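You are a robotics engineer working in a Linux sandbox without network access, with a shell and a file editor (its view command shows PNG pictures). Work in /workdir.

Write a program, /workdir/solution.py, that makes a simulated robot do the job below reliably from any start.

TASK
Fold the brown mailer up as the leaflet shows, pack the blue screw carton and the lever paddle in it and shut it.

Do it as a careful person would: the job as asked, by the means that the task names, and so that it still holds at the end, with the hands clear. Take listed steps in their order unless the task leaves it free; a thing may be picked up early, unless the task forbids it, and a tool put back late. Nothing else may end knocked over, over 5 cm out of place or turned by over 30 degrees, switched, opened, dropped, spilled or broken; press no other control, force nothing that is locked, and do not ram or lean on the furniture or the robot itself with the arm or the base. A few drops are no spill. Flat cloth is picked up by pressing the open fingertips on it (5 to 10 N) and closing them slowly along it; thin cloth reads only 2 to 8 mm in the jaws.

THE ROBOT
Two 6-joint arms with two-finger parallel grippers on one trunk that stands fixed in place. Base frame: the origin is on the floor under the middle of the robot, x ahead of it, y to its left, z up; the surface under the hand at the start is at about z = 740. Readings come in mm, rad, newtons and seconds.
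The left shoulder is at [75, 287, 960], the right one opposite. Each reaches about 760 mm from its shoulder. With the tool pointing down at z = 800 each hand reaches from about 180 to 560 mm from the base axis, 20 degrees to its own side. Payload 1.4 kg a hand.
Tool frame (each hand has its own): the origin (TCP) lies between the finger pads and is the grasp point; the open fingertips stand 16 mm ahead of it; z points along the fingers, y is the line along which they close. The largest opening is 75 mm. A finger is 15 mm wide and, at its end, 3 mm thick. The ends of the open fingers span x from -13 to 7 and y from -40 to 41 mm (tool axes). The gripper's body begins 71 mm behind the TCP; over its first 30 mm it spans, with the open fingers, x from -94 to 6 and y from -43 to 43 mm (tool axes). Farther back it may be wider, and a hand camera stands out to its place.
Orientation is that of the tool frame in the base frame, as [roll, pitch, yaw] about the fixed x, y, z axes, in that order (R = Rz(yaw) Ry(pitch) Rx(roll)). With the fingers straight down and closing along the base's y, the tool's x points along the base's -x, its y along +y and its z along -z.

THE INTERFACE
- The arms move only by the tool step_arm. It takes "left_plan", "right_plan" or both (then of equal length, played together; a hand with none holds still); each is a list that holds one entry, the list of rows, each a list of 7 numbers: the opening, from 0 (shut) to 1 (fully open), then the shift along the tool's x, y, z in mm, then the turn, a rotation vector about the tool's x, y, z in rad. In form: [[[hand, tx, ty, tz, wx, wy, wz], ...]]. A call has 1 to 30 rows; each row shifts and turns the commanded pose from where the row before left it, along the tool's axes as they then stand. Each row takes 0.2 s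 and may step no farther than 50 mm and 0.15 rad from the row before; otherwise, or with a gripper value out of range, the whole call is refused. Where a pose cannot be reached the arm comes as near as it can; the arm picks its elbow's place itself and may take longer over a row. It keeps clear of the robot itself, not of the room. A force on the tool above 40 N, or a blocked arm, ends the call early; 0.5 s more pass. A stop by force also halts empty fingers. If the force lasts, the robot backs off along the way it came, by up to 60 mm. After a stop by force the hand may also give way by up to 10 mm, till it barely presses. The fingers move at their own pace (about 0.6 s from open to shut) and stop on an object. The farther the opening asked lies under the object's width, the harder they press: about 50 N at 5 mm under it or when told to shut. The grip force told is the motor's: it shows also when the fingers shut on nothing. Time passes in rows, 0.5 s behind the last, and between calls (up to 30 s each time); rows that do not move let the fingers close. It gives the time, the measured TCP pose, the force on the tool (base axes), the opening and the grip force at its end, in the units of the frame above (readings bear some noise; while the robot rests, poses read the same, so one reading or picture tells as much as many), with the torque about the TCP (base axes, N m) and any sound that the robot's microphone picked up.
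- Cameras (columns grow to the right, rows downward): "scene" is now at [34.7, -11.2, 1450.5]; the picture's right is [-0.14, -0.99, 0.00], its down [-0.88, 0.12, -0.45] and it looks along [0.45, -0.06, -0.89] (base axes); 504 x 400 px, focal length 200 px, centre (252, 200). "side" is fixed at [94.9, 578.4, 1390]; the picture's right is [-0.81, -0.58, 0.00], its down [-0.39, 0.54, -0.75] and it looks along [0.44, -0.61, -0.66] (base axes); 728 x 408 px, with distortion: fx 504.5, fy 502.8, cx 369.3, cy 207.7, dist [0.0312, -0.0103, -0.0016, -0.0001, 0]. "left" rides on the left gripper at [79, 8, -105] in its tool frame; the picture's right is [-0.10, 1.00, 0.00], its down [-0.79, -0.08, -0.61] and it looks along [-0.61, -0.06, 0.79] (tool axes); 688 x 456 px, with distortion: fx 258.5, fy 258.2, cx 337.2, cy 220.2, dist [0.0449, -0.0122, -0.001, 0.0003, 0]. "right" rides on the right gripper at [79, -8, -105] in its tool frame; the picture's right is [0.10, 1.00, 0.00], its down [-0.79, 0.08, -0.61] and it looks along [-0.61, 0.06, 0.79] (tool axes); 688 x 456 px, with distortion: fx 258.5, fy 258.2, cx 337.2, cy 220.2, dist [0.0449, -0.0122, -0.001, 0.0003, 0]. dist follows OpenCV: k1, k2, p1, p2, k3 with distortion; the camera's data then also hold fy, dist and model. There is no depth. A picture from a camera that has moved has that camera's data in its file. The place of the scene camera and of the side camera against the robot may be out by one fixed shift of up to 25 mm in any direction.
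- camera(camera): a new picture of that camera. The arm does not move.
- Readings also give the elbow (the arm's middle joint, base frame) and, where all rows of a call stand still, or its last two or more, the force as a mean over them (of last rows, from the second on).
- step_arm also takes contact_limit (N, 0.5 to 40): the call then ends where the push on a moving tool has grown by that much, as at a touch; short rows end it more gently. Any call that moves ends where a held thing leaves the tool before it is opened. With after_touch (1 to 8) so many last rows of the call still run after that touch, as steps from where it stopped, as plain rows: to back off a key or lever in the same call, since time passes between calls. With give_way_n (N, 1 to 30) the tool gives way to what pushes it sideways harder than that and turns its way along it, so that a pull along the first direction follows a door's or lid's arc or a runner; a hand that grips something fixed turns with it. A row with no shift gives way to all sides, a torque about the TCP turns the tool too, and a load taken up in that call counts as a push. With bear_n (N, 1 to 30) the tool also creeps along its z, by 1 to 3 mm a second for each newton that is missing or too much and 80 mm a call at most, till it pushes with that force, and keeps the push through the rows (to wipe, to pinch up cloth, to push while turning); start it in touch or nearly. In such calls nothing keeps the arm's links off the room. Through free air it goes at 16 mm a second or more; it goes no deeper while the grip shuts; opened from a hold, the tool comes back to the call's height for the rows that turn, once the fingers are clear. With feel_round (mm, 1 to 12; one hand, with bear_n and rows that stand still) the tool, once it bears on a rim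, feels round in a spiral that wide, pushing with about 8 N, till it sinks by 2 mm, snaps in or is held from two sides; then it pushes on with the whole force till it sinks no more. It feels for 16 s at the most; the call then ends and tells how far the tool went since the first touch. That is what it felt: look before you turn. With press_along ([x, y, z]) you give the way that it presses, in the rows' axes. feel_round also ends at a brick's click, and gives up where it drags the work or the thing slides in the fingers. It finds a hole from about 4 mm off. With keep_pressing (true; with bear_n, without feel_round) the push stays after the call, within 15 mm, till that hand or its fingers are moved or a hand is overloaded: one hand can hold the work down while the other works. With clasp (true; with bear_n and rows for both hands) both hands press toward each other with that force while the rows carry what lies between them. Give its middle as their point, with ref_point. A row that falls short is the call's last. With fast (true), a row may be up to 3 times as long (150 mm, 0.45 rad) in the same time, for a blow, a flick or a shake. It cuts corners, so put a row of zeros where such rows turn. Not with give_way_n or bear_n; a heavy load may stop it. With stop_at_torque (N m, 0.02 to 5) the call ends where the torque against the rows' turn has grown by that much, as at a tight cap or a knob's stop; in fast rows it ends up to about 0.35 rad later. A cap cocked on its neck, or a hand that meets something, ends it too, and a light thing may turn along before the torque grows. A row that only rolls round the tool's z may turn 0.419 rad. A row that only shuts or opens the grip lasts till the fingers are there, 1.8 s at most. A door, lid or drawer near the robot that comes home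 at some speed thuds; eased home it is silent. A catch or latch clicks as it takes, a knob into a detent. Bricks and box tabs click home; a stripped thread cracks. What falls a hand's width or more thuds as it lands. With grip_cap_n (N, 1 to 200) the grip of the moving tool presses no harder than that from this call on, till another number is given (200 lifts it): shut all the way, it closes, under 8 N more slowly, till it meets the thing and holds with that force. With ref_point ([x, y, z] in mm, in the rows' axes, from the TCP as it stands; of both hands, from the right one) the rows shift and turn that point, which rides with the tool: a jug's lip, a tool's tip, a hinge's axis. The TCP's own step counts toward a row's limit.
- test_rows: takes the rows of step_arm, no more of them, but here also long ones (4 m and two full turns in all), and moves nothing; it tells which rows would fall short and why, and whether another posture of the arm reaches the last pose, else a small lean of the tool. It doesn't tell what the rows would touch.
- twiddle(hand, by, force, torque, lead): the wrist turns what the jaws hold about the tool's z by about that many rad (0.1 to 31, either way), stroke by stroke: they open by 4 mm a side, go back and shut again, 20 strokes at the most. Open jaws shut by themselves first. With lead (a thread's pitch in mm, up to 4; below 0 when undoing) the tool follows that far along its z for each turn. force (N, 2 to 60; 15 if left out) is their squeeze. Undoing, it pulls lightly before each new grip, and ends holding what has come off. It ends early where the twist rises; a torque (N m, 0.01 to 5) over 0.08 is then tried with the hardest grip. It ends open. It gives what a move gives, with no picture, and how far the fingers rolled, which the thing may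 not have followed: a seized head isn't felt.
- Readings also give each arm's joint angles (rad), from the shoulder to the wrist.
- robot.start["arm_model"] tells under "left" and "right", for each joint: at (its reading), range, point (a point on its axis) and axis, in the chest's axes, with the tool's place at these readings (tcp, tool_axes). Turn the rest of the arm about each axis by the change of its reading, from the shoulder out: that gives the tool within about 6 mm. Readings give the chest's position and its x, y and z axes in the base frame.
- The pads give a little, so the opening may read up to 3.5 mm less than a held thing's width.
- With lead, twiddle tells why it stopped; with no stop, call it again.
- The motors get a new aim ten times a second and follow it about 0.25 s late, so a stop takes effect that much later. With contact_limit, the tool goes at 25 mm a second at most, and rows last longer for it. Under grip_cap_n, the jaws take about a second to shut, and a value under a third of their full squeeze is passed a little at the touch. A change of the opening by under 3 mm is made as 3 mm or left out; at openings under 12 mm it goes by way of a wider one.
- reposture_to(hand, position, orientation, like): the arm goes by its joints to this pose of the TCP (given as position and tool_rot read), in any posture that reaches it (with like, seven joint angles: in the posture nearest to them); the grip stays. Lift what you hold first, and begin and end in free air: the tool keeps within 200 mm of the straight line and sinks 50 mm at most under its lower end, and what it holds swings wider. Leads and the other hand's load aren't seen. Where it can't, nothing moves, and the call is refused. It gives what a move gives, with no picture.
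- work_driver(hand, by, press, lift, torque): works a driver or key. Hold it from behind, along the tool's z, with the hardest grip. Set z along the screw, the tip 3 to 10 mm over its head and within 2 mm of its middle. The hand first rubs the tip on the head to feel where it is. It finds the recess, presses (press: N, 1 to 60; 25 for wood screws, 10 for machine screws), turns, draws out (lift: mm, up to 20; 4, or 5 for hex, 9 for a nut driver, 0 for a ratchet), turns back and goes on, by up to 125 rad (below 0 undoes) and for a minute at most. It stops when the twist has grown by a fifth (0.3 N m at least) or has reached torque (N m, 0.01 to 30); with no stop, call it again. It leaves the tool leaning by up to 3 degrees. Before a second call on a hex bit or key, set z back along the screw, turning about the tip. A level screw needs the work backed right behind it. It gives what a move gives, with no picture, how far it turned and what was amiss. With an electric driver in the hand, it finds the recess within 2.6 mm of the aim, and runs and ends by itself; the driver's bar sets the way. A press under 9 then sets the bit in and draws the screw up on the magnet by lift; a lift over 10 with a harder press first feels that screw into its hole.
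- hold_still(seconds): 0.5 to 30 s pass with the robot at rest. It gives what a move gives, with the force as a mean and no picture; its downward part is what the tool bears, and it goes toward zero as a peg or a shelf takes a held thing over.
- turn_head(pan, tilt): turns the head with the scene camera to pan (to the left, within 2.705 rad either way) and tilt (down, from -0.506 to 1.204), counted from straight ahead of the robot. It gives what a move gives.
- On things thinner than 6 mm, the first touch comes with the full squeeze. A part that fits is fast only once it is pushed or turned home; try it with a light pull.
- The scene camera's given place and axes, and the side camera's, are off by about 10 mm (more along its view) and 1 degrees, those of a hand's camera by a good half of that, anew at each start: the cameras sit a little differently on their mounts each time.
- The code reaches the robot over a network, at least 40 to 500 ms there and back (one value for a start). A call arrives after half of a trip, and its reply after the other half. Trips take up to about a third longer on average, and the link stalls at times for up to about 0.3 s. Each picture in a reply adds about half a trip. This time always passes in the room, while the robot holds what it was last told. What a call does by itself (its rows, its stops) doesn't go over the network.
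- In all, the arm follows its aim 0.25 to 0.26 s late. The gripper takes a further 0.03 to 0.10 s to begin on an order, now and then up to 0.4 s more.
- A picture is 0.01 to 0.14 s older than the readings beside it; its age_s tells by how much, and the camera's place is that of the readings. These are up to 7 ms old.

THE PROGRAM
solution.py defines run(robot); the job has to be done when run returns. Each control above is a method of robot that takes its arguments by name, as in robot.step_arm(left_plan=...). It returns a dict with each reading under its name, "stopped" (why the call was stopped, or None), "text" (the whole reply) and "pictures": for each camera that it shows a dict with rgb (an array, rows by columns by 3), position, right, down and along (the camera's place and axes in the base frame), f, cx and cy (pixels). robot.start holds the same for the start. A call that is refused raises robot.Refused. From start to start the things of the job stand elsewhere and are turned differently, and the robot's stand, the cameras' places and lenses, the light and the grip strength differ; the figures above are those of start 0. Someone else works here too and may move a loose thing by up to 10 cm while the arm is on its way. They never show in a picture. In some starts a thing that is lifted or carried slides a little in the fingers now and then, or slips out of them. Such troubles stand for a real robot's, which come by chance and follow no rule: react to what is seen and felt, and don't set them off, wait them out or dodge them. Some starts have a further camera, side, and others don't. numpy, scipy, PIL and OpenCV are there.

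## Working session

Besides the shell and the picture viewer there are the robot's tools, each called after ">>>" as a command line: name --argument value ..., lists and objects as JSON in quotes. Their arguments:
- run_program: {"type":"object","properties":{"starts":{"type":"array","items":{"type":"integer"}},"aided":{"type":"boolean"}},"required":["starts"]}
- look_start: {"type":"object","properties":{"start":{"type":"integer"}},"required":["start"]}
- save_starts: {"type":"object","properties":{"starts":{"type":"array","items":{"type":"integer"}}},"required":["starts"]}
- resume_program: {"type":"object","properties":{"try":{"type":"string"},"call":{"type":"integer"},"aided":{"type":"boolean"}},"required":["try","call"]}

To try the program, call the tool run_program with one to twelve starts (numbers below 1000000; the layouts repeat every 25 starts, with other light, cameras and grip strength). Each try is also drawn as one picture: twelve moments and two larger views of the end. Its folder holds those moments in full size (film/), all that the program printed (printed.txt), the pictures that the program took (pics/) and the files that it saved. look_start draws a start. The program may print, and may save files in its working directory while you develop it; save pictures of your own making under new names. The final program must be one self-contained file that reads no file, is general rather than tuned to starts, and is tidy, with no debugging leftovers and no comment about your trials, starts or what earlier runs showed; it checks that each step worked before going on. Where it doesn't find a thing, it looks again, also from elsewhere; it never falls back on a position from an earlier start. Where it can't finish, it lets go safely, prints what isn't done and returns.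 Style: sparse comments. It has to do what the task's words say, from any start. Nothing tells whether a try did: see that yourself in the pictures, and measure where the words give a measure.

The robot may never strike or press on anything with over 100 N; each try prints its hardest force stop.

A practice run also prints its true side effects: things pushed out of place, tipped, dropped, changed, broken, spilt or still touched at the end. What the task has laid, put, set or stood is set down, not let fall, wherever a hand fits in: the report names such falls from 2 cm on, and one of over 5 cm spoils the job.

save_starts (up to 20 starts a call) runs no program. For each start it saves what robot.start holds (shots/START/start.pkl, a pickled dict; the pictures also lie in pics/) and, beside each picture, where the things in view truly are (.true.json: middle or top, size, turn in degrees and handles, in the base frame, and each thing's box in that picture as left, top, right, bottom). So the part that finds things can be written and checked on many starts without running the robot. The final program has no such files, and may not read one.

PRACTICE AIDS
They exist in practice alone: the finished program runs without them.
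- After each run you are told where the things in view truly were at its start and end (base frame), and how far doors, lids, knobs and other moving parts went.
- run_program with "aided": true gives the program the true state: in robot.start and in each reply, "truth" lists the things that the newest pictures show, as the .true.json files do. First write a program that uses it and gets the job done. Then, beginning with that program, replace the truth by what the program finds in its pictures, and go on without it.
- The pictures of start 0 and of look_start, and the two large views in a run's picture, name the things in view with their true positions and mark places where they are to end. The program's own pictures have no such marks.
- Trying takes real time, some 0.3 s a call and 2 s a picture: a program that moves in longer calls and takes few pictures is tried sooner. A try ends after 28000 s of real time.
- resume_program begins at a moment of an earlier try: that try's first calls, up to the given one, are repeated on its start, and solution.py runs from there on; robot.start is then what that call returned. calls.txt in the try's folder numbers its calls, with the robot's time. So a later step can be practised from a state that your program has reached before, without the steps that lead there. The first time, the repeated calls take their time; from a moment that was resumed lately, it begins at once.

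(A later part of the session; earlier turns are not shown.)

```bash
cd /workdir && cat dev/p3_job.py
```

```text
# ---------------------------------------------------------------- the job

class Job(Rig):
    def __init__(self, robot):
        super().__init__(robot)
        self.views, self.blanks, self.tips = [], [], {}
        self.box = None

    def at(self, x, y, z, heading=0, pitch=0, roll=0):
        """A fingertip pose in the box's frame; heading counts from the direction of the lid."""
        return self.box @ pose([x, y, z], facing(90 + heading, pitch, roll))

    def where(self, arm):
        return apply(inv(self.box), arm.tip()[:3, 3])

    def parked(self, arm):
        return pose([290, arm.side * 420, 950], facing(arm.side * 10))

    def park(self, *arms):
        self.travel({arm: [raised(arm.goal, max(0, 900 - arm.goal[2, 3])), self.parked(arm)] for arm in arms or self.arms})

    def find_blank(self):
        self.park()
        for pan, tilt in ((0, 1.1), (0.25, 1.0), (-0.25, 1.0)):
            self.take(self.robot.turn_head(pan=pan, tilt=tilt))
            self.scene = self.look()
            blank = search_blank(self.scene)
            if blank is not None:
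                self.box = fit_blank([self.scene], blank, outline(), (4, 3, 2))[0]
                return
        raise Failed("the flat mailer is not in sight")

    def viewpoint(self, arm, target, height, swing, lean, sway):
        """A pose from which the hand's camera sees the target above its own fingers."""
        spot = target + height * UP
        for _ in range(4):
            T = arm.leaning(spot, arm.bearing(spot) + arm.side * swing, lean, arm.side * sway)
            camera = T @ pose(-TIP) @ arm.mount
            ray = camera[:3, :3] @ [0, -0.3, 1]
            spot = spot + 0.8 * (target - camera[:3, 3] - ray * (target[2] - camera[2, 3]) / ray[2])
            spot[0] = max(spot[0], 260)
        return T

    def survey(self, stations):
        """Both hands look at the flat blank from several sides; this calibrates them."""
        model, index = outline(), len(self.blanks)
        self.blanks.append(self.box)
        middle = apply(self.box, [0, 50, 0])
        for arm in self.arms:
            pictures = []
            for dx, dy, *station in stations:
                T = self.viewpoint(arm, middle + [dx, arm.side * dy, 0], *station)
                self.travel({arm: T})
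                pictures.append(self.look(arm))
                fit = fit_camera(pictures[-1], inv(self.box) @ pictures[-1].place, model)
                if fit:
                    self.views.append((pictures[-1], *fit, index))
            if arm not in self.tips:
                self.tips[arm] = fingertip_pixels(pictures)
            self.park(arm)
        self.blanks, misfit = calibrate(self.arms, self.views, self.tips, self.blanks)
        self.box = self.blanks[-1]
        note("calibration", np.round(misfit, 1), *(np.round(a.cal, 1) for a in self.arms))
        for arm in self.arms:
            arm.goal = arm.tip()


STATIONS = [(-60, 110, 150, 0, 0, 0), (-40, 60, 110, 50, 5, -20), (0, 30, 130, 95, 10, 10), (0, -40, 70, 30, 25, 15),
            (-70, 0, 100, -20, -10, -10), (-30, 30, 140, -60, 10, 15), (20, 90, 90, -95, 20, -10), (-40, 120, 60, -20, 30, 0),
            (-90, 20, 60, -50, 5, 15)]


def down(force):
    return np.array([0, 0, -float(force), 0, 0, 0])


class Fork:
    """Poses of a hand whose jaws open across a crease: u runs along the flat flap, z out of the card."""

    def __init__(self, arm, frame, way=None, pitch=0):
        self.frame, self.pitch = frame, pitch
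        self.floor = CARD / 2 + 5.5 * abs(np.sin(np.radians(pitch)))
        self.way = way or (1 if wrap(yaw_of(frame) - arm.bearing(frame[:3, 3])) < 0 else -1)
        self.force = arm.strength(self(0, 0, 0, 70), 28)

    def __call__(self, u, z, lean=0, width=0, pitch=None, along=0):
        """The inner fingertip at (u, z); lean points the fingers outward."""
        a = np.radians(lean)
        spot = [u + width / 2 * np.cos(a), self.way * along, z + width / 2 * np.sin(a)]
        return self.frame @ pose(spot, facing(90 * self.way, self.pitch if pitch is None else pitch, -self.way * lean))

    def weight(self, T, downward, inward, offset):
        """A push, in shares of the full one, that acts that far toward the inner finger."""
        force = -self.force * (downward * UP + inward * self.frame[:3, 0])
        return np.r_[force, np.cross(T[:3, 1] * self.way * offset, force)]


class Folder(Job):
    angles = {}

    def hinge(self, name, along=0):
        return self.box @ folded(self.angles)[PANELS[name][0]] @ CREASES[name][0] @ pose([0, along, 0])

    def approach(self, goals, height=70, **options):
        """Travels to well above the poses and comes down to just over them."""
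        self.travel({arm: raised(T, height) for arm, T in goals.items()}, **options)
        self.move({arm: raised(T, 7) for arm, T in goals.items()}, step=18, free=False)

    def land(self, goals, force, **options):
        self.follow({arm: [raised(T, z) for z in (4, 1.5, 0, 0)] for arm, T in goals.items()},
                    push={arm: [down(f * force) for f in (0, 0.2, 0.6, 1)] for arm in goals}, **options)

    def rise(self, *arms, height=70):
        self.follow({arm: [raised(arm.tip(), z) for z in (0, 4, 15, 40, height)] for arm in arms})

    def plant(self, arm, fork, u):
        """Stands the open fingers astride a flap with the weight on the inner one, just behind the crease."""
        T = fork(u, fork.floor, -2.3, 75)
        self.move({arm: raised(T, 6)}, step=12, free=False, grips={arm: [1]}, grip_cap_n=200, exact=1.5)
        self.follow({arm: [raised(T, h) for h in (3, 0, 0)]}, push={arm: [fork.weight(T, f, 0, 0) for f in (0.05, 0.25, 0.55)]})
        for _ in range(2):
            self.follow({arm: [arm.tip()]}, push={arm: fork.weight(T, 1, 0.1, 22)})
        return Fork(arm, arm.tip() @ inv(T) @ fork.frame @ pose([u, 0, 0]), fork.way, fork.pitch)

    def squeeze(self, arm, fork, width):
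        T = fork(0, fork.floor, -2.5, width)
        self.follow({arm: [T]}, push={arm: fork.weight(T, 1, 0.14, 0.3 * width)}, grips={arm: [0]}, grip_cap_n=0.44 * fork.force, rest=3)

    def stroke(self, arm, fork, top):
        """Tips a squeezed flap up by rolling the hand over the inner finger, lets go and rolls back."""
        held = arm.opening
        path = [fork(0, fork.floor, a, held) for a in [0, 4, 9, *np.linspace(15, top, 2 + int((top - 15) / 7))]]
        self.follow({arm: path}, push={arm: [fork.weight(T, 1, 0.16, held / 2) for T in path]})
        dbg('stroke', arm, fork.frame)
        if arm.opening < 8 and held < 60:
            return
        widths = np.r_[np.linspace(arm.opening, 75, 2 + int((75 - arm.opening) / 20))[1:], 75]
        path = [fork(0, fork.floor, top, w) for w in widths] + [fork(0, fork.floor, a, 75) for a in np.linspace(top, -2.3, 2 + int(top / 7))[1:]]
        self.follow({arm: path}, push={arm: [fork.weight(T, 0.85, 0, 30) for T in path]}, grips={arm: widths / 75}, grip_cap_n=200)

    def pinch_up(self, arm, fork):
        """Goes on shutting the jaws, so that the flap's edge climbs the outer finger till the flap stands."""
        for _ in range(8):
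            before = arm.opening
            if before < 7:
                return True
            widths = np.maximum(arm.opening - np.array([4, 8, 12]), CARD)
            path = [fork(0, fork.floor, 0, w) for w in widths]
            self.follow({arm: path}, push={arm: [fork.weight(T, min(1, 0.5 + w / 75), 0.08, w / 2) for T, w in zip(path, widths)]}, rest=0)
            dbg('pinching', arm, fork.frame)
            if arm.opening > before - 2:
                return False

    def carry(self, arm, fork, goal):
        """Slides the mailer to goal by the standing wall in the jaws."""
        grip = inv(self.box) @ fork(-CARD / 2, 4, 0, CARD)
        distance, angle = gap(self.box, goal)
        count = 2 + int(max(distance / 20, angle / 0.09))
        self.follow({arm: [raised(between(self.box, goal, k / count) @ grip, 5) for k in range(count + 1)] + [goal @ grip]}, rest=2)
        B = arm.tip() @ inv(grip)
        self.box = flat(B[0, 3], B[1, 3], yaw_of(B))
        self.jaws({arm: 0.8}, grip_cap_n=200)
        self.rise(arm, height=100)

    def slant(self, spot, azimuth=0, lean=0, heading=0):
        """A fingertip pose in the box's frame, the fingers leant toward azimuth; both angles count left from the lid's way."""
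        toward = about(UP, 90 + azimuth)
        return self.box @ pose(spot, toward @ about([0, -1, 0], lean) @ toward.T @ facing(90 + heading))

    def hold(self, arm, T):
        """Pins the card to the table with the shut fingers."""
        force = arm.strength(T)
        note('hold', force)
        self.approach({arm: T}, grips={arm: [0]}, grip_cap_n=200)
        self.follow({arm: [raised(T, h) for h in (4, 1, 0, 0)]}, push={arm: [down(f) for f in (0, 3, 7, 10)]})
        self.bear(arm, force)

    def release(self, arm, height=60):
        arm.press = 0
        self.follow({arm: [raised(arm.tip(), z) for z in (0, 6, 16, 35, height)]}, push={arm: [down(f) for f in (8, 0, 0, 0, 0)]})

    def fork(self, arm, frame, top, way=None):
        """The most upright way for this hand to work across a crease, or None."""
        for pitch in (0, 6, -6, 12, -12, 18, -18, 24, -24, 30, -30, 35):
            fork = Fork(arm, frame, way, pitch)
            poses = [raised(fork(-5, 3, 0, 75), 70), fork(-10, 3, 0, 0), fork(5, 3, top + 4, 75), fork(-10, 3, top + 4, 60)]
            if all(arm.reaches(T) for T in poses):
                return fork

    def lift(self, arm, fork, length, tops):
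        u = max(-8, length - 70)
        self.approach({arm: fork(u, fork.floor, -2.3, 75)}, grips={arm: [1]})
        note('lift', fork.pitch, fork.force)
        fork = self.plant(arm, fork, u)
        for top in tops:
            self.squeeze(arm, fork, length - u - 2)
            if DRY[0]: arm.opening = 64
            self.stroke(arm, fork, top)
        return fork

    def sweep(self, arm, crease, stations, orient, stiffness, step=14, rest=1):
        """Pushes a flap round its crease; a station is (place along the crease, angle, radius).

        orient is the hand's orientation, or one for each station.
        """
        turns = [pose(R=R) for R in np.broadcast_to(orient, (len(stations), 3, 3))]
        path, pushes = [], []
        for a, b, A, B in zip(stations, stations[1:], turns, turns[1:]):
            length = max(abs(b[0] - a[0]), np.radians(abs(b[1] - a[1])) * b[2], abs(b[2] - a[2]))
            count = 1 + int(max(length / step, gap(A, B)[1] / 0.12))
            rub = 0.3 * np.clip((b[2] - a[2]) / 10, -1, 1)
            for t in np.arange(1, count + 1) / count:
                along, angle, radius = np.add(a, t * np.subtract(b, a))
                c, s = np.cos(np.radians(angle)), np.sin(np.radians(angle))
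                path.append(pose(apply(crease, [radius * c, along, radius * s]), between(A, B, t)[:3, :3]))
                force = stiffness * np.clip(10 + angle, 0, 29 + 0.4 * angle) / radius * (b[1] > a[1])
                pushes.append(crease[:3, :3] @ [-s + rub * c, 0, c + rub * s] * force)
        self.follow({arm: path}, push={arm: pushes}, rest=rest)

    def polar(self, arm, crease):
        x, _, z = apply(inv(crease), arm.tip()[:3, 3])
        return np.degrees(np.arctan2(z, x)) % 360, np.hypot(x, z)

    def flatten(self, arm, crease, goal=163):
        """Bears down on a wall that leans over the floor, so that it springs back no further than upright."""
        for share in (0.7, 1, 1, 1, 1):
            angle = np.radians(self.polar(arm, crease)[0])
            way = crease[:3, :3] @ [-np.sin(angle), 0, np.cos(angle)]
            self.follow({arm: [arm.tip()]}, push={arm: share * arm.strength(arm.tip(), 26) * way}, rest=2)
            dbg(f'flatten {np.round(self.polar(arm, crease))}', arm, crease)
            if self.polar(arm, crease)[0] > goal:
                break

    def fold_ear(self, arm, s, f):
        """Swings an ear flat against its wall; s is 1 on the right and f is 1 at the back."""
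        x, z = np.array([s, 0, 0]), np.array([0, -f, 0])
        crease = self.box @ pose([s * 90, f * HALF_DEPTH, CARD / 2], about([1, 0, 0], -f * SAG[f]) @ np.c_[x, np.cross(z, x), z])
        for k, (retreat, path) in enumerate(EAR_PATHS[f]):
            stations = [(s * f * height, angle, radius) for height, angle, radius, *_ in path]
            poses = [arm.eased(pose(apply(crease, about([0, -1, 0], angle) @ [radius, along, 0]),
                                    self.slant([0, 0, 0], s * azimuth, lean, s * heading)[:3, :3]))
                     for (along, angle, radius), (*_, azimuth, lean, heading) in zip(stations, path)]
            turns = [T[:3, :3] for T in poses]
            outside = pose(poses[0][:3, 3] + self.box[:3, :3] @ [s * 50, 0, 0], turns[0])
            if k == 0:
                self.travel({arm: arm.above(outside, 85)}, grips={arm: [0]})
            self.move({arm: [arm.above(outside, 40), poses[0]]}, step=22)
            dbg('start', arm, crease)
            self.sweep(arm, crease, stations, turns, 0.8, step=9, rest=2)
            dbg('end', arm, crease, ('scene',))
            if retreat:
                back = [(along, angle, radius + 6) for along, angle, radius in stations[:-retreat - 1:-1]]
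                self.sweep(arm, crease, back, turns[:-retreat - 1:-1], 0, step=20, rest=0)
            self.follow({arm: [arm.tip() @ pose([0, 0, -d]) for d in (12, 35, 65)]}, rest=0)
        dbg('back', arm, crease)

    def turn_ear(self, arm, s):
        """Takes a front ear between the nearly shut jaws, turns it in beyond square and leaves it square."""
        def fork(angle, radius, pitch, aside=0, height=41, sag=6):
            wall = self.box @ pose([s * 90, -HALF_DEPTH, CARD / 2], about([1, 0, 0], sag) @ about(UP, 90 - s * (90 - angle)))
            return wall @ pose([radius, s * aside, height], facing(0, pitch))

        start = fork(12, 24, -16, -24, sag=2)
        self.travel({arm: raised(start, 55)}, grips={arm: [0.72]})
        self.move({arm: start}, step=18, free=False, exact=3)
        dbg('start', arm, None)
        path = [fork(12, r, -16, aside, sag=3) for r, aside in ((27, -21), (30, -17), (33, -12), (35, -7), (36, -4))]
        self.follow({arm: path}, grips={arm: [0.6, 0.45, 0.3, 0.16, 0.06]}, rest=2)
        dbg('caught', arm, None)
        pitch = lambda angle: np.interp(angle, (12, 60, 110, 158), (-16, 4, 18, 24))
        self.follow({arm: [fork(a, 36 + a / 27, pitch(a)) for a in np.linspace(12, 163, 21)]}, rest=2)
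        dbg('turned', arm, None)
        self.follow({arm: [fork(a, 40, 22, sag=sag) for a, sag in zip(np.linspace(148, 96, 6), np.linspace(6, 0, 6))]})
        dbg('square', arm, None)
        self.follow({arm: [arm.tip()]}, grips={arm: [0.3]})
        self.rise(arm, height=70)

    def right_wall(self, arm, f, sag):
        """Takes the front or back wall by the ear on this hand's side and turns it upright."""
        s = -arm.side
        hinge = self.box @ pose([0, f * HALF_DEPTH, CARD / 2])
        grip = inv(hinge) @ self.at(s * 90, f * 27, 33, 0, 24 + 6 * f)
        path = [hinge @ pose(R=about([1, 0, 0], -f * a)) @ grip for a in np.linspace(sag, -6, 3 + int(sag / 5))]
        self.travel({arm: raised(path[0], 55)}, grips={arm: [0.45]})
        self.move({arm: path[0]}, step=18, free=False)
        self.jaws({arm: 0}, grip_cap_n=14)
        dbg('ear pinched', arm, None)
        self.follow({arm: path[1:]}, push={arm: self.box[:3, :3] @ [0, -1.5 * f, -3]}, rest=2)
        dbg('righted', arm, None)

    def let_go(self, arm, opening=0.35, height=70):
        arm.press = 0
        self.follow({arm: [arm.tip()]}, grips={arm: [opening]}, grip_cap_n=200)
        self.rise(arm, height=height)

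    def steady(self, arm):
        """One hand pins the floor on its own side, clear of walls and lid."""
        s = -arm.side
        T = self.slant([s * 30, -19, 4], s * 60, 28, s * 22)
        self.travel({arm: [raised(arm.goal, max(0, TABLE + 110 - arm.goal[2, 3])), raised(T, 110)]}, grips={arm: [0]})
        self.hold(arm, T)

    def lift_side(self, arm):
        s = -arm.side
        self.lift(arm, Fork(arm, self.hinge(("inner", s), -30 * s), s, 14), 65.3, (28, 30))
        self.rise(arm, height=95)

    def roll_side(self, arm):
        s = -arm.side
        fork = Fork(arm, self.hinge(("outer", s)), s)
        start = fork(*ROLL[0][:6])
        self.travel({arm: raised(start, 85)}, grips={arm: [0]})
        self.move({arm: start}, step=15, free=False)
        self.trace(arm, fork, ROLL[:9])
        dbg('over', arm, fork.frame, (arm.name,))
        self.trace(arm, fork, ROLL[8:-2])
        dbg('in', arm, fork.frame, (arm.name,))
        mark(self, f'in{s}')
        self.trace(arm, fork, ROLL[-3:], step=5, rest=2)
        dbg('pressed', arm, fork.frame)
        self.trace(arm, fork, [ROLL[-1], (-8, 11, 0, 9, 48, 32, 0, -15)], grip_cap_n=30, rest=3)
        dbg('shut', arm, fork.frame, (arm.name,))
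        self.jaws({arm: 0})
        dbg('shut', arm, fork.frame)
        note(self.sounds)
        self.follow({arm: [raised(arm.tip(), 5)]}, grips={arm: [0.4]}, grip_cap_n=200)
        self.rise(arm, height=90)

    def trace(self, arm, fork, stations, step=12, **options):
        """Takes the inner fingertip through stations: a fork's six numbers, then the push along u and z."""
        rows = []
        for a, b in zip(stations, stations[1:]):
            change = np.subtract(b, a)
            count = 1 + int(max(np.abs(change[:6]) / [step, step, 7, 16, 7, step]))
            rows += [a + change * k / count for k in range(1, count + 1)]
        self.follow({arm: [fork(*row[:6]) for row in rows]}, push={arm: [fork.frame[:3, :3] @ [row[6], 0, row[7]] for row in rows]},
                    grips={arm: [row[3] / 75 for row in rows]}, **options)


# How far the back (1) and front (-1) walls tend to lean outward, in degrees.
SAG = {1: 14, -1: 5}

# For each stroke: how many stations to go back by, then stations of the fingertip's height, angle and radius
# with the azimuth, lean and heading of the fingers.
EAR_PATHS = {
    1: [(0, [(22, -66, 64, 95, 44, -10), (24, -46, 36, 95, 44, -10), (26, -12, 28, 95, 46, -12), (28, 32, 25, 88, 50, -18), (28, 76, 26, 78, 53, -24)]),
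        (4, [(28, 6, 56, 88, 50, 88), (28, 22, 33, 88, 50, 88), (28, 60, 26, 85, 50, 85), (26, 90, 26, 75, 50, 80), (22, 118, 26, 60, 50, 75),
             (18, 140, 27, 50, 48, 75), (15, 158, 29, 42, 46, 68)])],
    -1: [(4, [(14, -75, 48, 48, 36, 60), (14, -45, 35, 48, 36, 60), (16, -12, 29, 50, 40, 60), (18, 32, 26, 60, 45, 60), (18, 76, 26, 75, 44, 60),
              (15, 118, 28, 92, 36, 60), (12, 156, 30, 120, 27, 60)])],
}

# The inner fingertip's way round a side wall's crease: u, z, lean, jaw width, pitch, along, push along u and z.
ROLL = [(160, 8, -52, 0, 20, 10, 0, 0), (108, 3, -52, 0, 20, 10, -0.8, 0), (97, 21, -52, 0, 22, 10, -0.5, 0.5),
        (75, 44, -46, 0, 30, 15, -0.7, 0.9), (42, 73, -38, 0, 40, 22, -1.3, 0.7), (42, 73, -38, 50, 40, 22, -1.3, 0.7),
        (2, 86, -32, 50, 46, 28, -2, 0), (-21, 85, -26, 50, 48, 30, -2, -1.2), (-36, 75, -22, 50, 48, 30, -1, -2.5),
        (-36, 62, -18, 48, 48, 30, 0, -3), (-33, 45, -10, 42, 48, 30, 0.5, -3), (-24, 28, -3, 30, 48, 30, 0.5, -2),
        (-22, 16, 0, 27, 48, 30, 0, -5), (-22, 12, 0, 27, 48, 30, 0, -15)]
```

```bash
cd /workdir && cat dev/harness.py && cat dev/p2_see.py
```

```text
"""dev only: builds the program from its parts, adds checkpoints, logging and debug pictures"""
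import os, sys, pickle, types, glob, time, traceback
import numpy as np
np.set_printoptions(precision=1,suppress=True,linewidth=220)
def load():
    m=types.ModuleType('prog'); sys.modules['prog']=m; m.note=note; m.dbg=dbg; m.mark=mark; m.DRY=DRY
    for f in sorted(glob.glob('/workdir/dev/p[0-9]_*.py')): exec(compile(open(f).read(),f,'exec'),m.__dict__)
    return m
LOG=[None]
def note(*a):
    s=' '.join(str(round(float(x),1)) if isinstance(x,(float,np.floating)) else str(x) for x in a)
    if LOG[0] is None: print(s)
    else: LOG[0].write(s+'\n'); LOG[0].flush()
class Wrap:
    def __init__(s,robot,n=0): s.r=robot; s.n=n; s.start=robot.start; s.Refused=robot.Refused; s.truth=robot.start.get('truth'); s.last=__import__('collections').defaultdict(int,robot.start); s.T={}
    def __getattr__(s,k):
        f=getattr(s.r,k)
        def g(**kw):
            prev=s.last; t=time.time(); r=f(**kw); s.n+=1; a=s.T.setdefault(k,[0,0,0]); a[0]+=1; a[1]+=time.time()-t; a[2]+=r.get('time_s',s.last.get('time_s',0))-s.last.get('time_s',0); TIMES.update(s.T)
            if r.get('truth'): s.truth=r['truth']; KNOW.update({t['name']:t for t in r['truth']})
            if 'time_s' in r: s.last=r
            for key in r:
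                if key not in KNOWN and key!='stops so far' and not key.startswith('stopped') and not key.startswith(('left_','right_')) and 'joints allow' not in key: note('  [',s.n,key,':',r[key],']')
            if r.get('stopped'): note('  [',s.n,'STOPPED',r['stopped'][:70],'forces before',prev['left_contact_force'],prev['right_contact_force'],'after',r['left_contact_force'],r['right_contact_force'],']')
            return r
        return g
KNOWN={'stopped','text','time_s','chest position','chest axes','head pan, tilt','truth','pictures','taken'}
def short(n): return n.replace('brown mailer ','').replace('right ','R').replace('left ','L').replace(' wall','').replace('front ear','fe').replace('back ear','be').replace('lid wing','wing')
def state(job,tag='',cams=('scene',)):
    """takes pictures (so the truth is fresh) and logs the true angles"""
    if DRY[0]: return {}
    T={t['name']:t for t in job.robot.truth or []} if not cams else {}
    for c in cams:
        p=job.look({'left':job.left,'right':job.right}.get(c)); SHOTS.append((f'{job.robot.n} {tag}',p.rgb,c))
        for t in job.robot.truth or []: T[t['name']]=t
        KNOW.update({t['name']:t for t in job.robot.truth or []})
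        pickle.dump((p,dict(KNOW),job.box,tag),open(f'view_{job.robot.n}.pkl','wb'))
    m=T.get('brown mailer',{})
    note(f'#{job.robot.n}',tag,'| box',m.get('centre'),m.get('yaw'),m.get('tilt'),'|',' '.join(f"{short(n)}={t['now']:.0f}" for n,t in sorted(T.items()) if 'now' in t and abs(t['now'])>1.5))
    return T
SHOTS=[]; KNOW={}; TIMES={}
def sheet():
    import cv2
    if not SHOTS: return
    ims=[]
    for tag,rgb,c in SHOTS:
        rgb=np.asarray(rgb)
        if c=='scene': rgb=rgb[90:290,110:394]
        elif c!='side': rgb=rgb[60:340,130:544]
        im=cv2.resize(rgb,(560,380),interpolation=cv2.INTER_CUBIC); im=(255*(im/255.)**0.8).astype(np.uint8)
        cv2.putText(im,tag,(5,20),0,0.6,(255,255,0),2); ims.append(im)
    for k in range(0,len(ims),12):
        P=ims[k:k+12]; P+=[P[0]*0]*(-len(P)%3)
        cv2.imwrite(f'sheet{k//12}.jpg',np.vstack([np.hstack(P[i:i+3]) for i in range(0,len(P),3)])[:,:,::-1],[1,88])
def mark(job,name):
    w=job.robot; job.robot=None
    for p in [v[0] for v in job.views]+[getattr(job,'scene',None)]:
        if p is not None and hasattr(p,'cache'): del p.cache
    pickle.dump((job,w.n),open(f'ck_{name}.pkl','wb')); job.robot=w
    note('== checkpoint',name,'call',w.n,'t',w.last.get('time_s'))
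def begin(robot,m,ck=None):
    LOG[0]=open('log.txt','w')
    if ck is None: job=m.Job(Wrap(robot))
    else: job,n=pickle.load(open(f'/workdir/runs/{ck[0]}/ck_{ck[1]}.pkl','rb')); job.robot=Wrap(robot,n)
    JOB[0]=job; return job
JOB=[None]
def guard(f):
    def run(robot):
        t=time.time()
        try: f(robot)
        except Exception: note(traceback.format_exc()[-900:])
        finally: sheet(); JOB[0] and mark(JOB[0],'end'); note('real s',time.time()-t,{k:np.round(v) for k,v in TIMES.items()})
    return run
class Dry:
    """offline stand-in: the arms go exactly where they are sent"""
    Refused=Exception; start={}
    def __getattr__(s,k): return lambda **kw:{}
def dry(m,run):
    """runs run(robot) without the robot, to check reach"""
    import harness, io
    import coll
    def send(self,aims,grips=None,**o):
        worst=[]
        for i in range(max(map(len,aims.values()))):
            for arm,q in aims.items():
                arm.aim=q[min(i,len(q)-1)]
                if grips and arm in grips: arm.grip=grips[arm][min(i,len(grips[arm])-1)]; arm.opening=75*arm.grip
            L,R=self.arms; worst.append(coll.clear(L,L.aim,L.grip,R,R.aim,R.grip))
        w=np.min(worst,0); ROWS[0]+=len(worst)+4
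        if w.min()<15: note('  !! clearance arms/platform',w,[f'{f.name}:{f.lineno}' for f in traceback.extract_stack() if 'p3' in f.filename or 'solution' in f.filename])
        for arm,q in aims.items(): arm.q=arm.solve(GOAL.get(arm,arm.goal),q[-1])[0]-arm.cal[6:12]/1000
    GOAL={}; f0=m.Rig.follow
    def follow(self,paths,*a,**k): GOAL.update({x:p[-1] for x,p in paths.items()}); f0(self,paths,*a,**k)
    m.Rig.follow=follow; m.Rig.send=send; m.Rig.take=lambda s,r:r
    DRY[0]=True; os.makedirs('/tmp/dry',exist_ok=True); os.chdir('/tmp/dry'); run(Dry()); print(open('log.txt').read()[-4000:],'robot s',ROWS[0]*0.2)
DRY=[False]; ROWS=[0]; TRACE=[]

def dbg(tag,arm=None,frame=None,cams=()):
    """logs true angles and the arm's tip (and tilt) in a frame"""
    j=JOB[0]; m=sys.modules['prog']
    if DRY[0]: return
    T=state(j,tag,cams)
    if arm is not None:
        F=m.inv(j.box if frame is None else frame); P=F@arm.tip(); G=F@arm.goal
        note('     tip',P[:3,3],'goal',G[:3,3],'rot err',np.degrees(m.turn_of(P[:3,:3]@G[:3,:3].T)),'F',F[:3,:3]@(np.linalg.solve(arm.jacobian(arm.q,m.TIP)[1].T,arm.lag()*m.STIFFNESS*1000))[:3],'open',arm.opening,'grip',j.robot.last[arm.name+'_grip_force'])
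    return T
def cheat(j,cams=('scene',),tag='truth'):
    """box pose and angles from the truth (start 8 gauge)"""
    if DRY[0]: return
    m=sys.modules['prog']; T=state(j,tag,cams); b=T['brown mailer']; old=j.box
    j.box=m.flat(b['centre'][0]-14.8,b['centre'][1]-2.4,b['yaw']-0.3); D=m.inv(j.box)@old
    note('     believed box was off by',D[:2,3],m.yaw_of(D)); return T

def need(j,**want):
    """aborts an experiment unless these true angles are reached; resyncs the box"""
    if DRY[0]: return
    cheat(j)
    A={short(n):t['now'] for n,t in KNOW.items() if 'now' in t}
    for k,v in want.items():
        if A.get(k,0)<v: raise Exception(f'abort: {k}={A.get(k)}')

def true(name,default=0):
    return next((t['now'] for n,t in KNOW.items() if short(n)==name),default)


# ---------------------------------------------------------------- the mailer's panels

def mirrored(half):
    return half + [(-x, y) for x, y in half[::-1]]


def panel_table():
    """For each panel: its parent, a point on its crease, the way it points when flat, its outline."""
    panels = {
        "floor": (None, (0, 0), 0, mirrored([(93.2, -56.5), (93.2, 56.5)])),
        "front": ("floor", (0, -56.5), -90, mirrored([(10, -121.4), (90, -121.4), (90, -56.5)])),
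        "back": ("floor", (0, 56.5), 90, mirrored([(90, 56.5), (90, 121.4)])),
        "lid": ("back", (0, 121.4), 90, mirrored([(82.3, 121.4), (82.3, 231.1)])),
        "tuck": ("lid", (0, 231.1), 90, mirrored([(77, 231.1), (77, 270), (71.5, 283.5), (58, 289.5)])),
    }
    ear = [(90, 59.5), (141, 59.5), (141, 104), (120, 117.5), (90, 118.5)]
    wing = [(82.3, 124), (100, 129.5), (110, 137), (125, 153), (138, 170), (138, 204), (82.3, 223)]
    for s in (1, -1):
        for name, parent, (x, y), shape in (
                ("front ear", "front", (90, -89), [(x, -y) for x, y in ear]), ("back ear", "back", (90, 89), ear),
                ("wing", "lid", (82.3, 187), wing),
                ("outer", "floor", (93.2, 0), [(93.2, -58), (158.4, -58), (158.4, 58), (93.2, 58)]),
                ("rim", ("outer", s), (158.4, 0), [(158.4, -54.4), (165.2, -54.3), (165.2, 54.3), (158.4, 54.4)]),
                ("inner", ("rim", s), (165.2, 0), [(165.2, -54), (227.5, -51), (227.5, 51), (165.2, 54)])):
            panels[name, s] = (parent, (s * x, y), 90 - 90 * s, [(s * x, y) for x, y in shape])
    return panels


PANELS = panel_table()


def crease(name):
    """A crease's frame on the flat blank: x points along the flap, z up, the origin in mid card."""
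    _, (x, y), way, _ = PANELS[name]
    return pose([x, y, CARD / 2], about(UP, way))


CREASES = {name: (crease(name), inv(crease(name))) for name in PANELS}


def folded(angles):
    """Where each panel is, in the mailer's frame, for these crease angles."""
    places = {None: np.eye(4)}
    for name, (parent, *_) in PANELS.items():
        c, s = np.cos(np.radians(angles.get(name, 0))), np.sin(np.radians(angles.get(name, 0)))
        there, back = CREASES[name]
        places[name] = places[parent] @ there @ np.array([[c, 0, -s, 0], [0, 1, 0, 0], [s, 0, c, 0], [0, 0, 0, 1]]) @ back
    del places[None]
    return places


# ---------------------------------------------------------------- the flat blank

# The blank's frame: origin under the middle of its floor, x to its right, y toward the lid.
HALF_WIDTH, HALF_DEPTH, WALL = 93.2, 56.5, 65.0
BLANK = [(0, -121.4), (90, -121.4), (93, -118.5), (120, -117.5), (141, -104), (141, -58), (158, -58), (159, -54.4),
         (227.5, -51), (227.5, 51), (159, 54.4), (158, 58), (141, 58), (141, 104), (120, 117.5), (88, 119), (88, 125),
         (100, 129.5), (110, 137), (125, 153), (138, 170), (138, 204), (82, 223), (77, 231), (77, 270), (71.5, 283.5),
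         (58, 289.5), (0, 289.5)]
CUT_EDGES = {
    "front": [[(12, -121.4), (88, -121.4)]],
    "front ear": [[(93, -118.5), (120, -117.5), (141, -104), (141, -64)]],
    "side": [[(144, -58), (157, -58)], [(160, -54.3), (227.5, -51), (227.5, -41)], [(227.5, -17), (227.5, 17)],
             [(227.5, 41), (227.5, 51), (160, 54.3)], [(157, 58), (144, 58)]],
    "back ear": [[(141, 64), (141, 104), (120, 117.5), (105, 118)]],
    "lid": [[(100, 129.5), (110, 137), (125, 153), (138, 170), (138, 204), (84, 222.5)],
            [(77, 234), (77, 270), (71.5, 283.5), (58, 289.5), (0, 289.5)]],
}


def outline(parts=CUT_EDGES, sides=(1, -1)):
    """Points along the blank's cut edges, with their outward normals."""
    points, normals = [], []
    for line in (np.array(line, float) for part in parts for line in CUT_EDGES[part]):
        for a, b in zip(line, line[1:]):
            count, t = max(1, int(np.linalg.norm(b - a) / 4)), unit(b - a)
            for k in range(count):
                x, y = a + (b - a) * (k + 0.5) / count
                points += [[s * x, y, CARD] for s in sides]
                normals += [[s * t[1], -t[0], 0] for s in sides]
    return np.array(points), np.array(normals)


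def find_edges(picture, place, points, normals, reach):
    """Looks across each outline point for the step from card to background."""
    light, red, tone = picture.channels()
    points = points.copy()
    points[((place[:3, 3] - points) * normals).sum(1) > 0, 2] -= CARD / 2
    uv = picture.project(points, place)
    along = picture.project(points + np.cross(UP, normals), place) - uv
    across = unit(np.c_[along[:, 1], -along[:, 0]])
    across *= np.sign(((picture.project(points + normals, place) - uv) * across).sum(1))[:, None]
    steps = np.arange(-reach - 3, reach + 3.1, 0.5)
    light, red, tone = (picture.sample(c, uv[:, None] + across[:, None] * steps[:, None]) for c in (light, red, tone))
    drop = red[:, 4:-8] - red[:, 8:-4]
    fits = (tone[:, :-12] > -0.22) & (tone[:, 12:] < -0.36) & (light[:, 12:] > 0.72 * light[:, :-12])
    score = np.where(fits, np.nan_to_num(drop), 0)
    rows, best = np.arange(len(uv)), np.clip(score.argmax(1), 1, score.shape[1] - 2)
    a, b, c = (drop[rows, best + k] for k in (-1, 0, 1))
    offset = steps[6:-6][best] + 0.5 * np.clip(0.5 * (a - c) / np.minimum(a - 2 * b + c, -1e-3), -1, 1)
    good = (score[rows, best] > 6) & np.isfinite(offset) & ((points - place[:3, 3]) @ place[:3, 2] > 30)
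    return points[good], (uv + across * offset[:, None])[good], across[good]


def edge_errors(picture, place, edges):
    points, uv, across = edges
    return ((picture.project(points, place) - uv) * across).sum(1)


def fit_camera(picture, place, model):
    """The camera's place in the blank's frame, from the outline; None if it does not fit."""
    for reach in (40, 25, 12, 5, 3):
        edges = find_edges(picture, place, *model, reach)
        if len(edges[0]) < 60:
            return None
        fit = least_squares(lambda x: np.r_[edge_errors(picture, place @ nudge(x), edges), x[:3] / 20, x[3:] / 100],
                            np.zeros(6), loss="cauchy", f_scale=max(0.6, reach / 6), x_scale=[1, 1, 1, 5, 5, 5])
        place = place @ nudge(fit.x)
    if np.median(np.abs(fit.fun)) > 0.6:
        return None
    return place, fit.jac.T @ fit.jac


def fit_blank(pictures, blank, model, reaches=(20, 10, 4)):
    """Slides and turns the blank on the table till its outline fits the pictures."""
    def shifted(x):
        return blank @ pose([x[0], x[1], 0], about(UP, x[2] / 3))

    for reach in reaches:
        found = [(p, find_edges(p, inv(blank) @ p.place, *model, reach)) for p in pictures]
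        count = sum(len(edges[0]) for _, edges in found)
        if count < 20:
            return blank, 0
        fit = least_squares(lambda x: np.concatenate([edge_errors(p, inv(shifted(x)) @ p.place, e) for p, e in found] + [x / 20]),
                            np.zeros(3), loss="cauchy", f_scale=max(1, reach / 5))
        blank = shifted(fit.x)
    return blank, int((np.abs(fit.fun) < 2).sum())


class TopView:
    """A picture laid out on a level plane."""

    def __init__(self, picture, z=TABLE, x=(80, 900), y=(-750, 750), size=4.0):
        self.size, self.origin = size, np.array([x[0], y[0]], float)
        X, Y = np.meshgrid(np.arange(*x, size), np.arange(*y, size), indexing="ij")
        self.xy = np.stack([X, Y], -1)
        uv = picture.project(np.stack([X, Y, np.full(X.shape, z)], -1))
        self.light, self.red, self.tone = (picture.sample(c, uv) for c in picture.channels())
        self.rgb = picture.sample(picture.rgb.astype(np.float32), uv)


def search_blank(picture):
    """The best place and turn for the blank's shape among the brown of the scene picture."""
    view = TopView(picture, x=(-100, 1100), y=(-900, 900), size=6.0)
    brown = np.where(np.isnan(view.tone), 0, np.where(view.tone > -0.25, 1, -1)).astype(np.float32)
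    shape = np.array(BLANK + [(-x, y) for x, y in BLANK[::-1]])
    best = (-np.inf, None)
    for yaw in range(0, 360, 4):
        corners = shape @ about(UP, yaw)[:2, :2].T / view.size + 55
        mask = cv2.fillPoly(np.zeros((111, 111), np.uint8), [np.round(corners[:, ::-1] * 16).astype(np.int32)], 1, shift=4)
        ring = cv2.dilate(mask, np.ones((7, 7), np.uint8)) - mask
        match = cv2.matchTemplate(brown, (mask / mask.sum() - 0.5 * ring / ring.sum()).astype(np.float32), cv2.TM_CCORR)
        i, j = np.unravel_index(match.argmax(), match.shape)
        if match[i, j] > best[0]:
            best = (match[i, j], flat(*view.xy[i + 55, j + 55], yaw))
    return best[1] if best[0] > 0.9 else None


def fingertip_pixels(pictures):
    """Where the two open fingertips are in a hand camera: they stay dark whatever lies behind."""
    bright = np.percentile([cv2.GaussianBlur(p.rgb.max(2).astype(np.float32), (0, 0), 0.6) for p in pictures], 60, axis=0)
    found = []
    for side in (-1, 1):
        u, v = pictures[0].project([5, side * 39.3, 14.8], pictures[0].arm.mount).astype(int)
        window = bright[v - 45:v + 60, u - 45:u + 45]
        level = (np.percentile(window[-25:], 15) + np.median(window[:25])) / 2
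        _, labels = cv2.connectedComponents((window < level).astype(np.uint8))
        rows, columns = np.nonzero(labels == np.bincount(labels[-1], labels[-1] > 0).argmax())
        end = rows < rows.min() + 5
        if rows.min() == 0 or end.sum() > 60:
            return None
        found.append([u - 45 + columns[end].mean(), v - 45 + rows[end].mean()])
    return np.array(found)


def calibrate(arms, views, tips, blanks):
    """Fits both arms' errors and the blank's places to hand pictures of the blank.

    A view is (picture, the camera's place in the blank's frame, its weight, index into blanks).
    """
    size = len(Arm.PRIOR)
    floor = np.diag(np.array([0.6, 0.6, 0.6, 3, 3, 3]) ** 2)
    weights = [np.linalg.cholesky(np.linalg.inv(np.linalg.inv(info) + floor)).T for _, _, info, _ in views]

    def split(x):
        moved = [B @ pose([a, b, 0], about(UP, c / 3)) for B, (a, b, c) in zip(blanks, x[2 * size:].reshape(-1, 3))]
        return {arm: x[i * size:(i + 1) * size] for i, arm in enumerate(arms)}, moved

    def errors(x):
        cals, moved = split(x)
        out = []
        for (picture, place, _, index), weight in zip(views, weights):
            D = inv(moved[index] @ place) @ picture.arm.camera(picture.q, picture.lag, cals[picture.arm])
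            out.append(weight @ np.r_[D[:3, 3], 1000 * turn_of(D[:3, :3])])
        for arm, cal in cals.items():
            picture = next(view[0] for view in views if view[0].arm is arm)
            seen = picture.project([[5, -39.3, 14.8], [5, 39.3, 14.8]], arm.mount @ nudge(cal[12:18]))
            out += [(seen - tips[arm]).ravel() / 0.5, (cal - Arm.PRIOR) / Arm.SPREAD]
        return np.concatenate(out)

    fit = least_squares(errors, np.r_[arms[0].cal, arms[1].cal, np.zeros(3 * len(blanks))], loss="soft_l1", f_scale=2.0, max_nfev=15)
    cals, moved = split(fit.x)
    for arm in arms:
        arm.cal = cals[arm]
    return moved, np.sqrt((fit.fun[:6 * len(views)].reshape(-1, 6) ** 2).mean(1))
```

```bash
cd /workdir && cat solution.py && cat chk.sh last.sh dry.py && cat dev/plan.py dev/coll.py; cat runs/058_start8/log.txt | tail -30
```

```text
import sys; sys.path.insert(0,'/workdir/dev')
from harness import *
m=load(); globals().update({k:v for k,v in m.__dict__.items() if k[0]!='_'})
@guard
def run(robot):
    j=begin(robot,m,('058_start8','shut')); L,R=j.left,j.right
    fork=Fork(R,j.hinge(("outer",1)),1); F=fork.frame
    j.let_go(L); j.park(L); j.jaws({R:14/75},grip_cap_n=200)
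    j.move({R:fork(-10.5,22,-2,14,28,15)},step=10,free=False); dbg('down',R,F)
    j.jaws({R:0}); dbg('tight',R,F)
    for lean,f in ((8,6),(15,10),(22,14),(28,16)):
        T=fork(-8,22-lean/4,lean,R.opening+3,28,15)
        j.follow({R:[T]},push={R:down(f)},rest=2); dbg(f'lean{lean} {j.robot.last["right_contact_force"]}',R,F); note(j.sounds)
    dbg('x',R,F,('right','scene'))
    j.follow({R:[fork(-8,15,0,10,28,15)]},push={R:down(8)},rest=2); dbg('back',R,F)
    j.let_go(R,0.3); dbg('x',R,F,('right','scene'))
#!/bin/bash
cd /workdir; python dry.py 2>&1 | grep -E '!!|Error|Failed|robot s|solution.py' | cut -c1-220
#!/bin/bash
rm -f /workdir/v/sheet*; d=$(ls -d /workdir/runs/* | tail -1); echo $d; cat $d/log.txt; tail -1 $d/calls.txt; for f in $d/sheet*.jpg; do [ -f $f ] && cp $f /workdir/v/; done; true
import solution,harness
harness.dry(solution.m,solution.run)
"""dev only: offline search for hand poses"""
import sys; sys.path.insert(0,'/workdir/dev')
import numpy as np, pickle, harness, coll
m=harness.load()
job,_=pickle.load(open('/workdir/runs/009_start8/ck_cal.pkl','rb'))
L,R=job.left,job.right
for a in (L,R): a.cal=np.zeros(21)
S=coll.S
HAND=S[S[:,0]==3]
def hand_balls(T,g):
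    """T: fingertip pose"""
    out=[]
    for s in (1,-1):
        out.append(m.apply(T,HAND[:,1:4]*[1,s,1]+s*g*37.5*HAND[:,5:6]*[0,1,0]-m.TIP))
    return np.concatenate(out),np.r_[HAND[:,4],HAND[:,4]]
def cloud(angles,only=None,skip=()):
    P=[];N=[]
    for n,T in m.folded(angles).items():
        k=n if isinstance(n,str) else n[0]
        if n in skip or k in skip or (only and k not in only and n not in only): continue
        p=m.apply(T,coll.panel_points(m)[n]); P.append(p); N+=[n]*len(p)
    from scipy.spatial import cKDTree
    return cKDTree(np.concatenate(P)),N
def clr(b,r,tree,rmin=8):
    k=r>=rmin; d,i=tree[0].query(b[k]); d=d-r[k]-1.5; j=d.argmin(); return d[j],tree[1][i[j]],int(np.nonzero(k)[0][j]%(len(r)//2))
def tilted(azimuth,lean,heading):
    """box frame; fingers point toward azimuth (0=+Y, 90=-X) by lean; heading as for an upright hand"""
    o=m.about(m.UP,90+azimuth)
    return o@m.about([0,-1,0],lean)@o.T@m.facing(90+heading)
def ik(arm,T,q=None):
    q0=arm.solve(m.pose([380,arm.side*120,850],m.facing(0)),arm.zero)[0] if q is None else q
    q,e=arm.solve(T,q0)
    return q,e
def margin(arm,q): return np.degrees(np.minimum(q-arm.range[:,0],arm.range[:,1]-q)).min()
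def arm_balls(arm,q,g,box):
    b,r=coll.balls(arm,q,g); return m.apply(m.inv(box),b),r
def platform(arm,q,g):
    p,r=coll.balls(arm,q,g); d=np.stack([p[:,0]-170,np.abs(p[:,2]-850)-35],-1); return (np.linalg.norm(np.maximum(d,0),axis=-1)-r).min()
"""dev only: rough sphere model of the arms"""
import numpy as np
S=np.array([[3,1.5,1.5,11,5,1],[3,-4,3,-4,8,1],[3,-8,5,-22,12,1],[3,-28,5,-25,9,1],[3,-5,12,-50,13,1],[3,-45,10,-48,15,1],[3,-80,12,-52,14,1],
 [3,-10,26,-85,17,0],[3,-78,26,-85,17,0],[3,-44,22,-85,20,0],[3,-44,0,-115,28,0],[3,-44,0,-145,28,0],[3,84,0,-112,15,0],[3,45,0,-114,8,0],[3,15,0,-114,8,0],
 [2,5,0,-1,34,0],[1,70,3,9,31,0],[1,67,0,-31,31,0],[0,1,19,6,34,0],[0,0,10,-61,24,0],[0,0,0,-131,24,0],[0,0,16,-235,42,0]],float)
LK=S[:,0].astype(int)
def unit(v): return v/np.linalg.norm(v)
def frames(a,q):
    T,ax,pt=a.chain(q); c=T[:3,:3]@[-44,0,-166]+T[:3,3]; x=ax[4]*np.sign(ax[4]@(pt[4]-c))
    def F(o,z,x):
        z=unit(z); x=unit(x-z*(x@z)); M=np.eye(4); M[:3,:3]=np.array([x,np.cross(z,x),z]).T; M[:3,3]=o; return M
    u=np.cross(x,ax[3])
    return np.array([F(pt[3],pt[3]-pt[2],np.cross(ax[3],pt[3]-pt[2])),F(c,u*np.sign(u@(c-pt[3])),x),F(c,T[:3,2],x),T])
def balls(a,q,g):
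    F=frames(a,q)[LK]; out=[]
    for s in (1,-1):
        p=S[:,1:4]*[1,s,1]+s*g*37.5*S[:,5:6]*[0,1,0]; out.append(np.einsum('sij,sj->si',F[:,:3,:3],p)+F[:,:3,3])
    return np.concatenate(out),np.r_[S[:,4],S[:,4]]
def clear(L,qL,gL,R,qR,gR):
    (a,r),(b,_)=balls(L,qL,gL),balls(R,qR,gR)
    p=np.r_[a,b]; d=np.stack([p[:,0]-170,np.abs(p[:,2]-850)-35],-1)
    return (np.linalg.norm(a[:,None]-b[None],axis=-1)-r[:,None]-r).min(),(np.linalg.norm(np.maximum(d,0),axis=-1)-np.r_[r,r]).min()
_P={}
def panel_points(m):
    import cv2
    if not _P:
        for n,(_,_,_,poly) in m.PANELS.items():
            poly=np.array(poly,float); pts=[a+(b-a)*t for a,b in zip(poly,np.roll(poly,-1,0)) for t in np.linspace(0,1,2+int(np.linalg.norm(b-a)/5))]
            lo,hi=poly.min(0),poly.max(0)
            pts+=[(x,y) for x in np.arange(lo[0],hi[0],8) for y in np.arange(lo[1],hi[1],8) if cv2.pointPolygonTest(poly.astype(np.float32),(float(x),float(y)),False)>0]
            _P[n]=np.c_[np.array(pts),np.full(len(pts),1.5)]
    return _P
def to_box(m,arm,q,g,box,angles,rmin=11,skip=()):
    """least clearance of the hand's bigger spheres to the panels: (mm, panel, sphere index)"""
    b,r=balls(arm,q,g); b=m.apply(arm.footing(arm.cal),b); idx=np.nonzero(r>=rmin)[0]; best=(1e9,)
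    for n,T in m.folded(angles).items():
        if n in skip or n[0] in skip: continue
        d=np.linalg.norm(m.apply(box@T,panel_points(m)[n])[:,None]-b[idx],axis=-1).min(0)-r[idx]-1.5
        if d.min()<best[0]: best=(round(float(d.min())),n,int(idx[d.argmin()]%len(S)))
    return best
def to_table(arm,q,g):
    b,r=balls(arm,q,g); return round(float((b[:,2]-r)[r>=8].min()-740))
#265 shut | box [392.0, 0.0, 741.0] -85.0 0 | back=91 Lbe=84 Lfe=79 Rbe=90 Rfe=90 Rinner=124 Router=90 Rwall top=54
     tip [-4.6 36.9 26.1] goal [-3.5 30.  18. ] rot err [1.7 0.9 0.2] F [ -1.5   2.9 -13. ] open 9.3 grip 24.1
== checkpoint shut call 265 t 489.9
strength 13.9
#266 loose | box [392.0, 0.0, 741.0] -85.0 0 | back=91 Lbe=84 Lfe=79 Rbe=90 Rfe=90 Rinner=122 Router=90 Rwall top=56
     tip [-5.4 28.1 16. ] goal [-4.6 36.9 26.1] rot err [-2.5  0.1  1.5] F [-2.4  0.4  0.2] open 10.6 grip 4.5
  [ 267 STOPPED stopped in row 5 (right hand): the arm was blocked; the commanded pose forces before [-1.9, 0.3, 18.6] [3.4, 1.9, 2.4] after [-0.5, 0.5, 1.0] [-2.0, -3.8, 7.2] ]
Traceback (most recent call last):
  File "/workdir/dev/harness.py", line 70, in run
    try: f(robot)
         ~^^^^^^^
  File "solution.py", line 16, in run
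    press(28); dbg('p28',R,F)
    ~~~~~^^^^
  File "solution.py", line 13, in press
    j.follow({R:[T]},push={R:down(f)},grips=None if g is None else {R:[g]},rest=2,**o)
    ~~~~~~~~^^^^^^^^^^^^^^^^^^^^^^^^^^^^^^^^^^^^^^^^^^^^^^^^^^^^^^^^^^^^^^^^^^^^^^^^^^
  File "/workdir/dev/p1_core.py", line 310, in follow
    self.send(aims, grips, **options)
    ~~~~~~~~~^^^^^^^^^^^^^^^^^^^^^^^^
  File "/workdir/dev/p1_core.py", line 281, in send
    raise Failed(f"a move was cut short: {trouble} {reply.get(trouble, '')}")
prog.Failed: a move was cut short: stopped in row 5 (right hand): the arm was blocked; the commanded pose is now the measured one 

== checkpoint end call 270 t 499.0
real s 55.7 {'step_arm': array([ 7., 54., 13.]), 'camera': array([1., 2., 0.])}
```

```bash
cd /workdir && ls runs | tail -12; ls runs/058_start8 runs/058_start8/film | head -50; cat runs/057_start8/log.txt | tail -40; ls v
```

```text
049_start8
050_start8
051_start8
052_start8
053_start8
054_start8
055_start8
056_start8
057_start8
058_start8
059_start8
060_start8
runs/058_start8:
calls.txt
ck_end.pkl
ck_shut.pkl
film
film.png
log.txt
pics
printed.txt
sheet0.jpg
solution.py
view_265.pkl

runs/058_start8/film:
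00_440s.png
01_440s.png
02_466s.png
03_466s.png
04_466s.png
05_466s.png
06_492s.png
07_492s.png
08_492s.png
09_492s.png
10_499s.png
11_499s.png
#243 ear pinched | box [400.0, 3.0, 742.0] -91.0 0 | back=67 front=85 Lbe=89 Lfe=79 lid=-27 Rfe=81 Rinner=14
     tip [-92.   39.2  36.2] goal [-90.   41.7  42. ] rot err [-0.4  0.4 -0.5] F [-0.1  2.3 -2.7] open 2.4 grip 25.5
#244 righted | box [390.0, 0.0, 741.0] -87.0 0 | back=92 front=85 Lbe=85 Lfe=79 lid=-27 Rfe=81 Rinner=14
     tip [-93.5   9.2  25.3] goal [-90.   23.9  29.7] rot err [-3.5  1.  -0.6] F [ -6.8 -10.9  -2.5] open 2.4 grip 25.6
#248 clamped | box [390.0, 0.0, 741.0] -87.0 0 | back=92 front=85 Lbe=85 Lfe=79 lid=-27 Rfe=81 Rinner=14
     tip [-95.    5.5  22.1] goal [-96.    6.1  22.1] rot err [-0.1 -0.1 -0.2] F [  0.4  -0.2 -18.3] open 2.4 grip 28.7
#249 truth | box [390.0, 0.0, 741.0] -87.0 0 | back=92 front=85 Lbe=85 Lfe=79 lid=-27 Rfe=81 Rinner=14
     believed box was off by [-0.5 10. ] -4.0
#252 ear pinched | box [390.0, 0.0, 741.0] -87.0 0 | back=92 front=85 Lbe=85 Lfe=79 Rbe=88 Rfe=90
     tip [ 90.3 -29.1  35.2] goal [ 90.  -30.   35.5] rot err [ 0.6  0.  -0.4] F [-2.1  1.5 -4.4] open 2.6 grip 16.8
#253 righted | box [392.0, 0.0, 741.0] -85.0 0 | back=92 front=92 Lbe=85 Lfe=79 Rbe=88 Rfe=90
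     tip [ 90.3 -23.6  30.7] goal [ 90.  -23.9  29.7] rot err [ 0.3 -0.4  1.1] F [-6.9 14.5 -3.9] open 2.6 grip 15.8
#256 truth | box [392.0, 0.0, 741.0] -85.0 0 | back=92 front=92 Lbe=85 Lfe=79 Rbe=88 Rfe=82
     believed box was off by [-0.2 -2. ] -2.0
== checkpoint righted call 256 t 471.7
#260 over | box [392.0, 0.0, 741.0] -85.0 0 | back=92 Lbe=85 Lfe=79 Rbe=90 Rfe=90 Rinner=59 Router=90 Rwall top=23
     tip [-15.6  33.3  70.3] goal [-12.8  30.   65.6] rot err [ 0.4  1.7 -0. ] F [-9.8  8.1 -5.5] open 49.9 grip 0.4
#262 in | box [392.0, 0.0, 741.0] -85.0 0 | back=92 Lbe=84 Lfe=79 Rbe=91 Rfe=90 Rinner=126 Router=90 Rwall top=22
     tip [-13.9  37.9  34.3] goal [-9.  30.  27.2] rot err [ 2.   1.3 -0.1] F [-7.7  7.8 -4.8] open 30.0 grip 0.6
== checkpoint in1 call 262 t 485.9
#263 pressed | box [392.0, 0.0, 741.0] -85.0 0 | back=92 Lbe=84 Lfe=79 Rbe=90 Rfe=90 Rinner=135 Router=90 Rwall top=23
     tip [-13.4  29.3  17.1] goal [-8.5 30.  12. ] rot err [-0.5  0.2  1.9] F [ -8.9   9.9 -27.1] open 27.3 grip 1.9
#265 shut | box [392.0, 0.0, 741.0] -85.0 0 | back=91 Lbe=84 Lfe=79 Rbe=90 Rfe=90 Rinner=126 Router=90 Rwall top=51
     tip [-6.5 27.2 13.4] goal [-3.5 32.  11. ] rot err [-0.7 -0.   1. ] F [  2.1   4.9 -27.5] open 11.9 grip 20.7
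#266 shut | box [392.0, 0.0, 741.0] -85.0 0 | back=91 Lbe=84 Lfe=79 Rbe=90 Rfe=90 Rinner=122 Router=90 Rwall top=58
     tip [-5.8 26.8 13.2] goal [-3.5 32.  11. ] rot err [-0.7  0.   1. ] F [  0.7   6.1 -27.7] open 8.4 grip 26.6
[]
#270 done | box [392.0, 0.0, 741.0] -85.0 0 | back=92 Lbe=84 Lfe=79 lid=-27 Rbe=89 Rinner=75 Router=51 Rwall top=28
     tip [ 83.9  32.6 117.2] goal [ 84.6  31.8 113.3] rot err [0.7 0.4 0.2] F [-2.8  3.8  9.1] open 30.4 grip 0.1
== checkpoint end call 270 t 496.4
real s 193.0 {'step_arm': array([ 24., 179.,  56.]), 'camera': array([ 7., 13.,  0.])}
a.jpg
a.png
b.png
sheet0.jpg
tops.jpg
```

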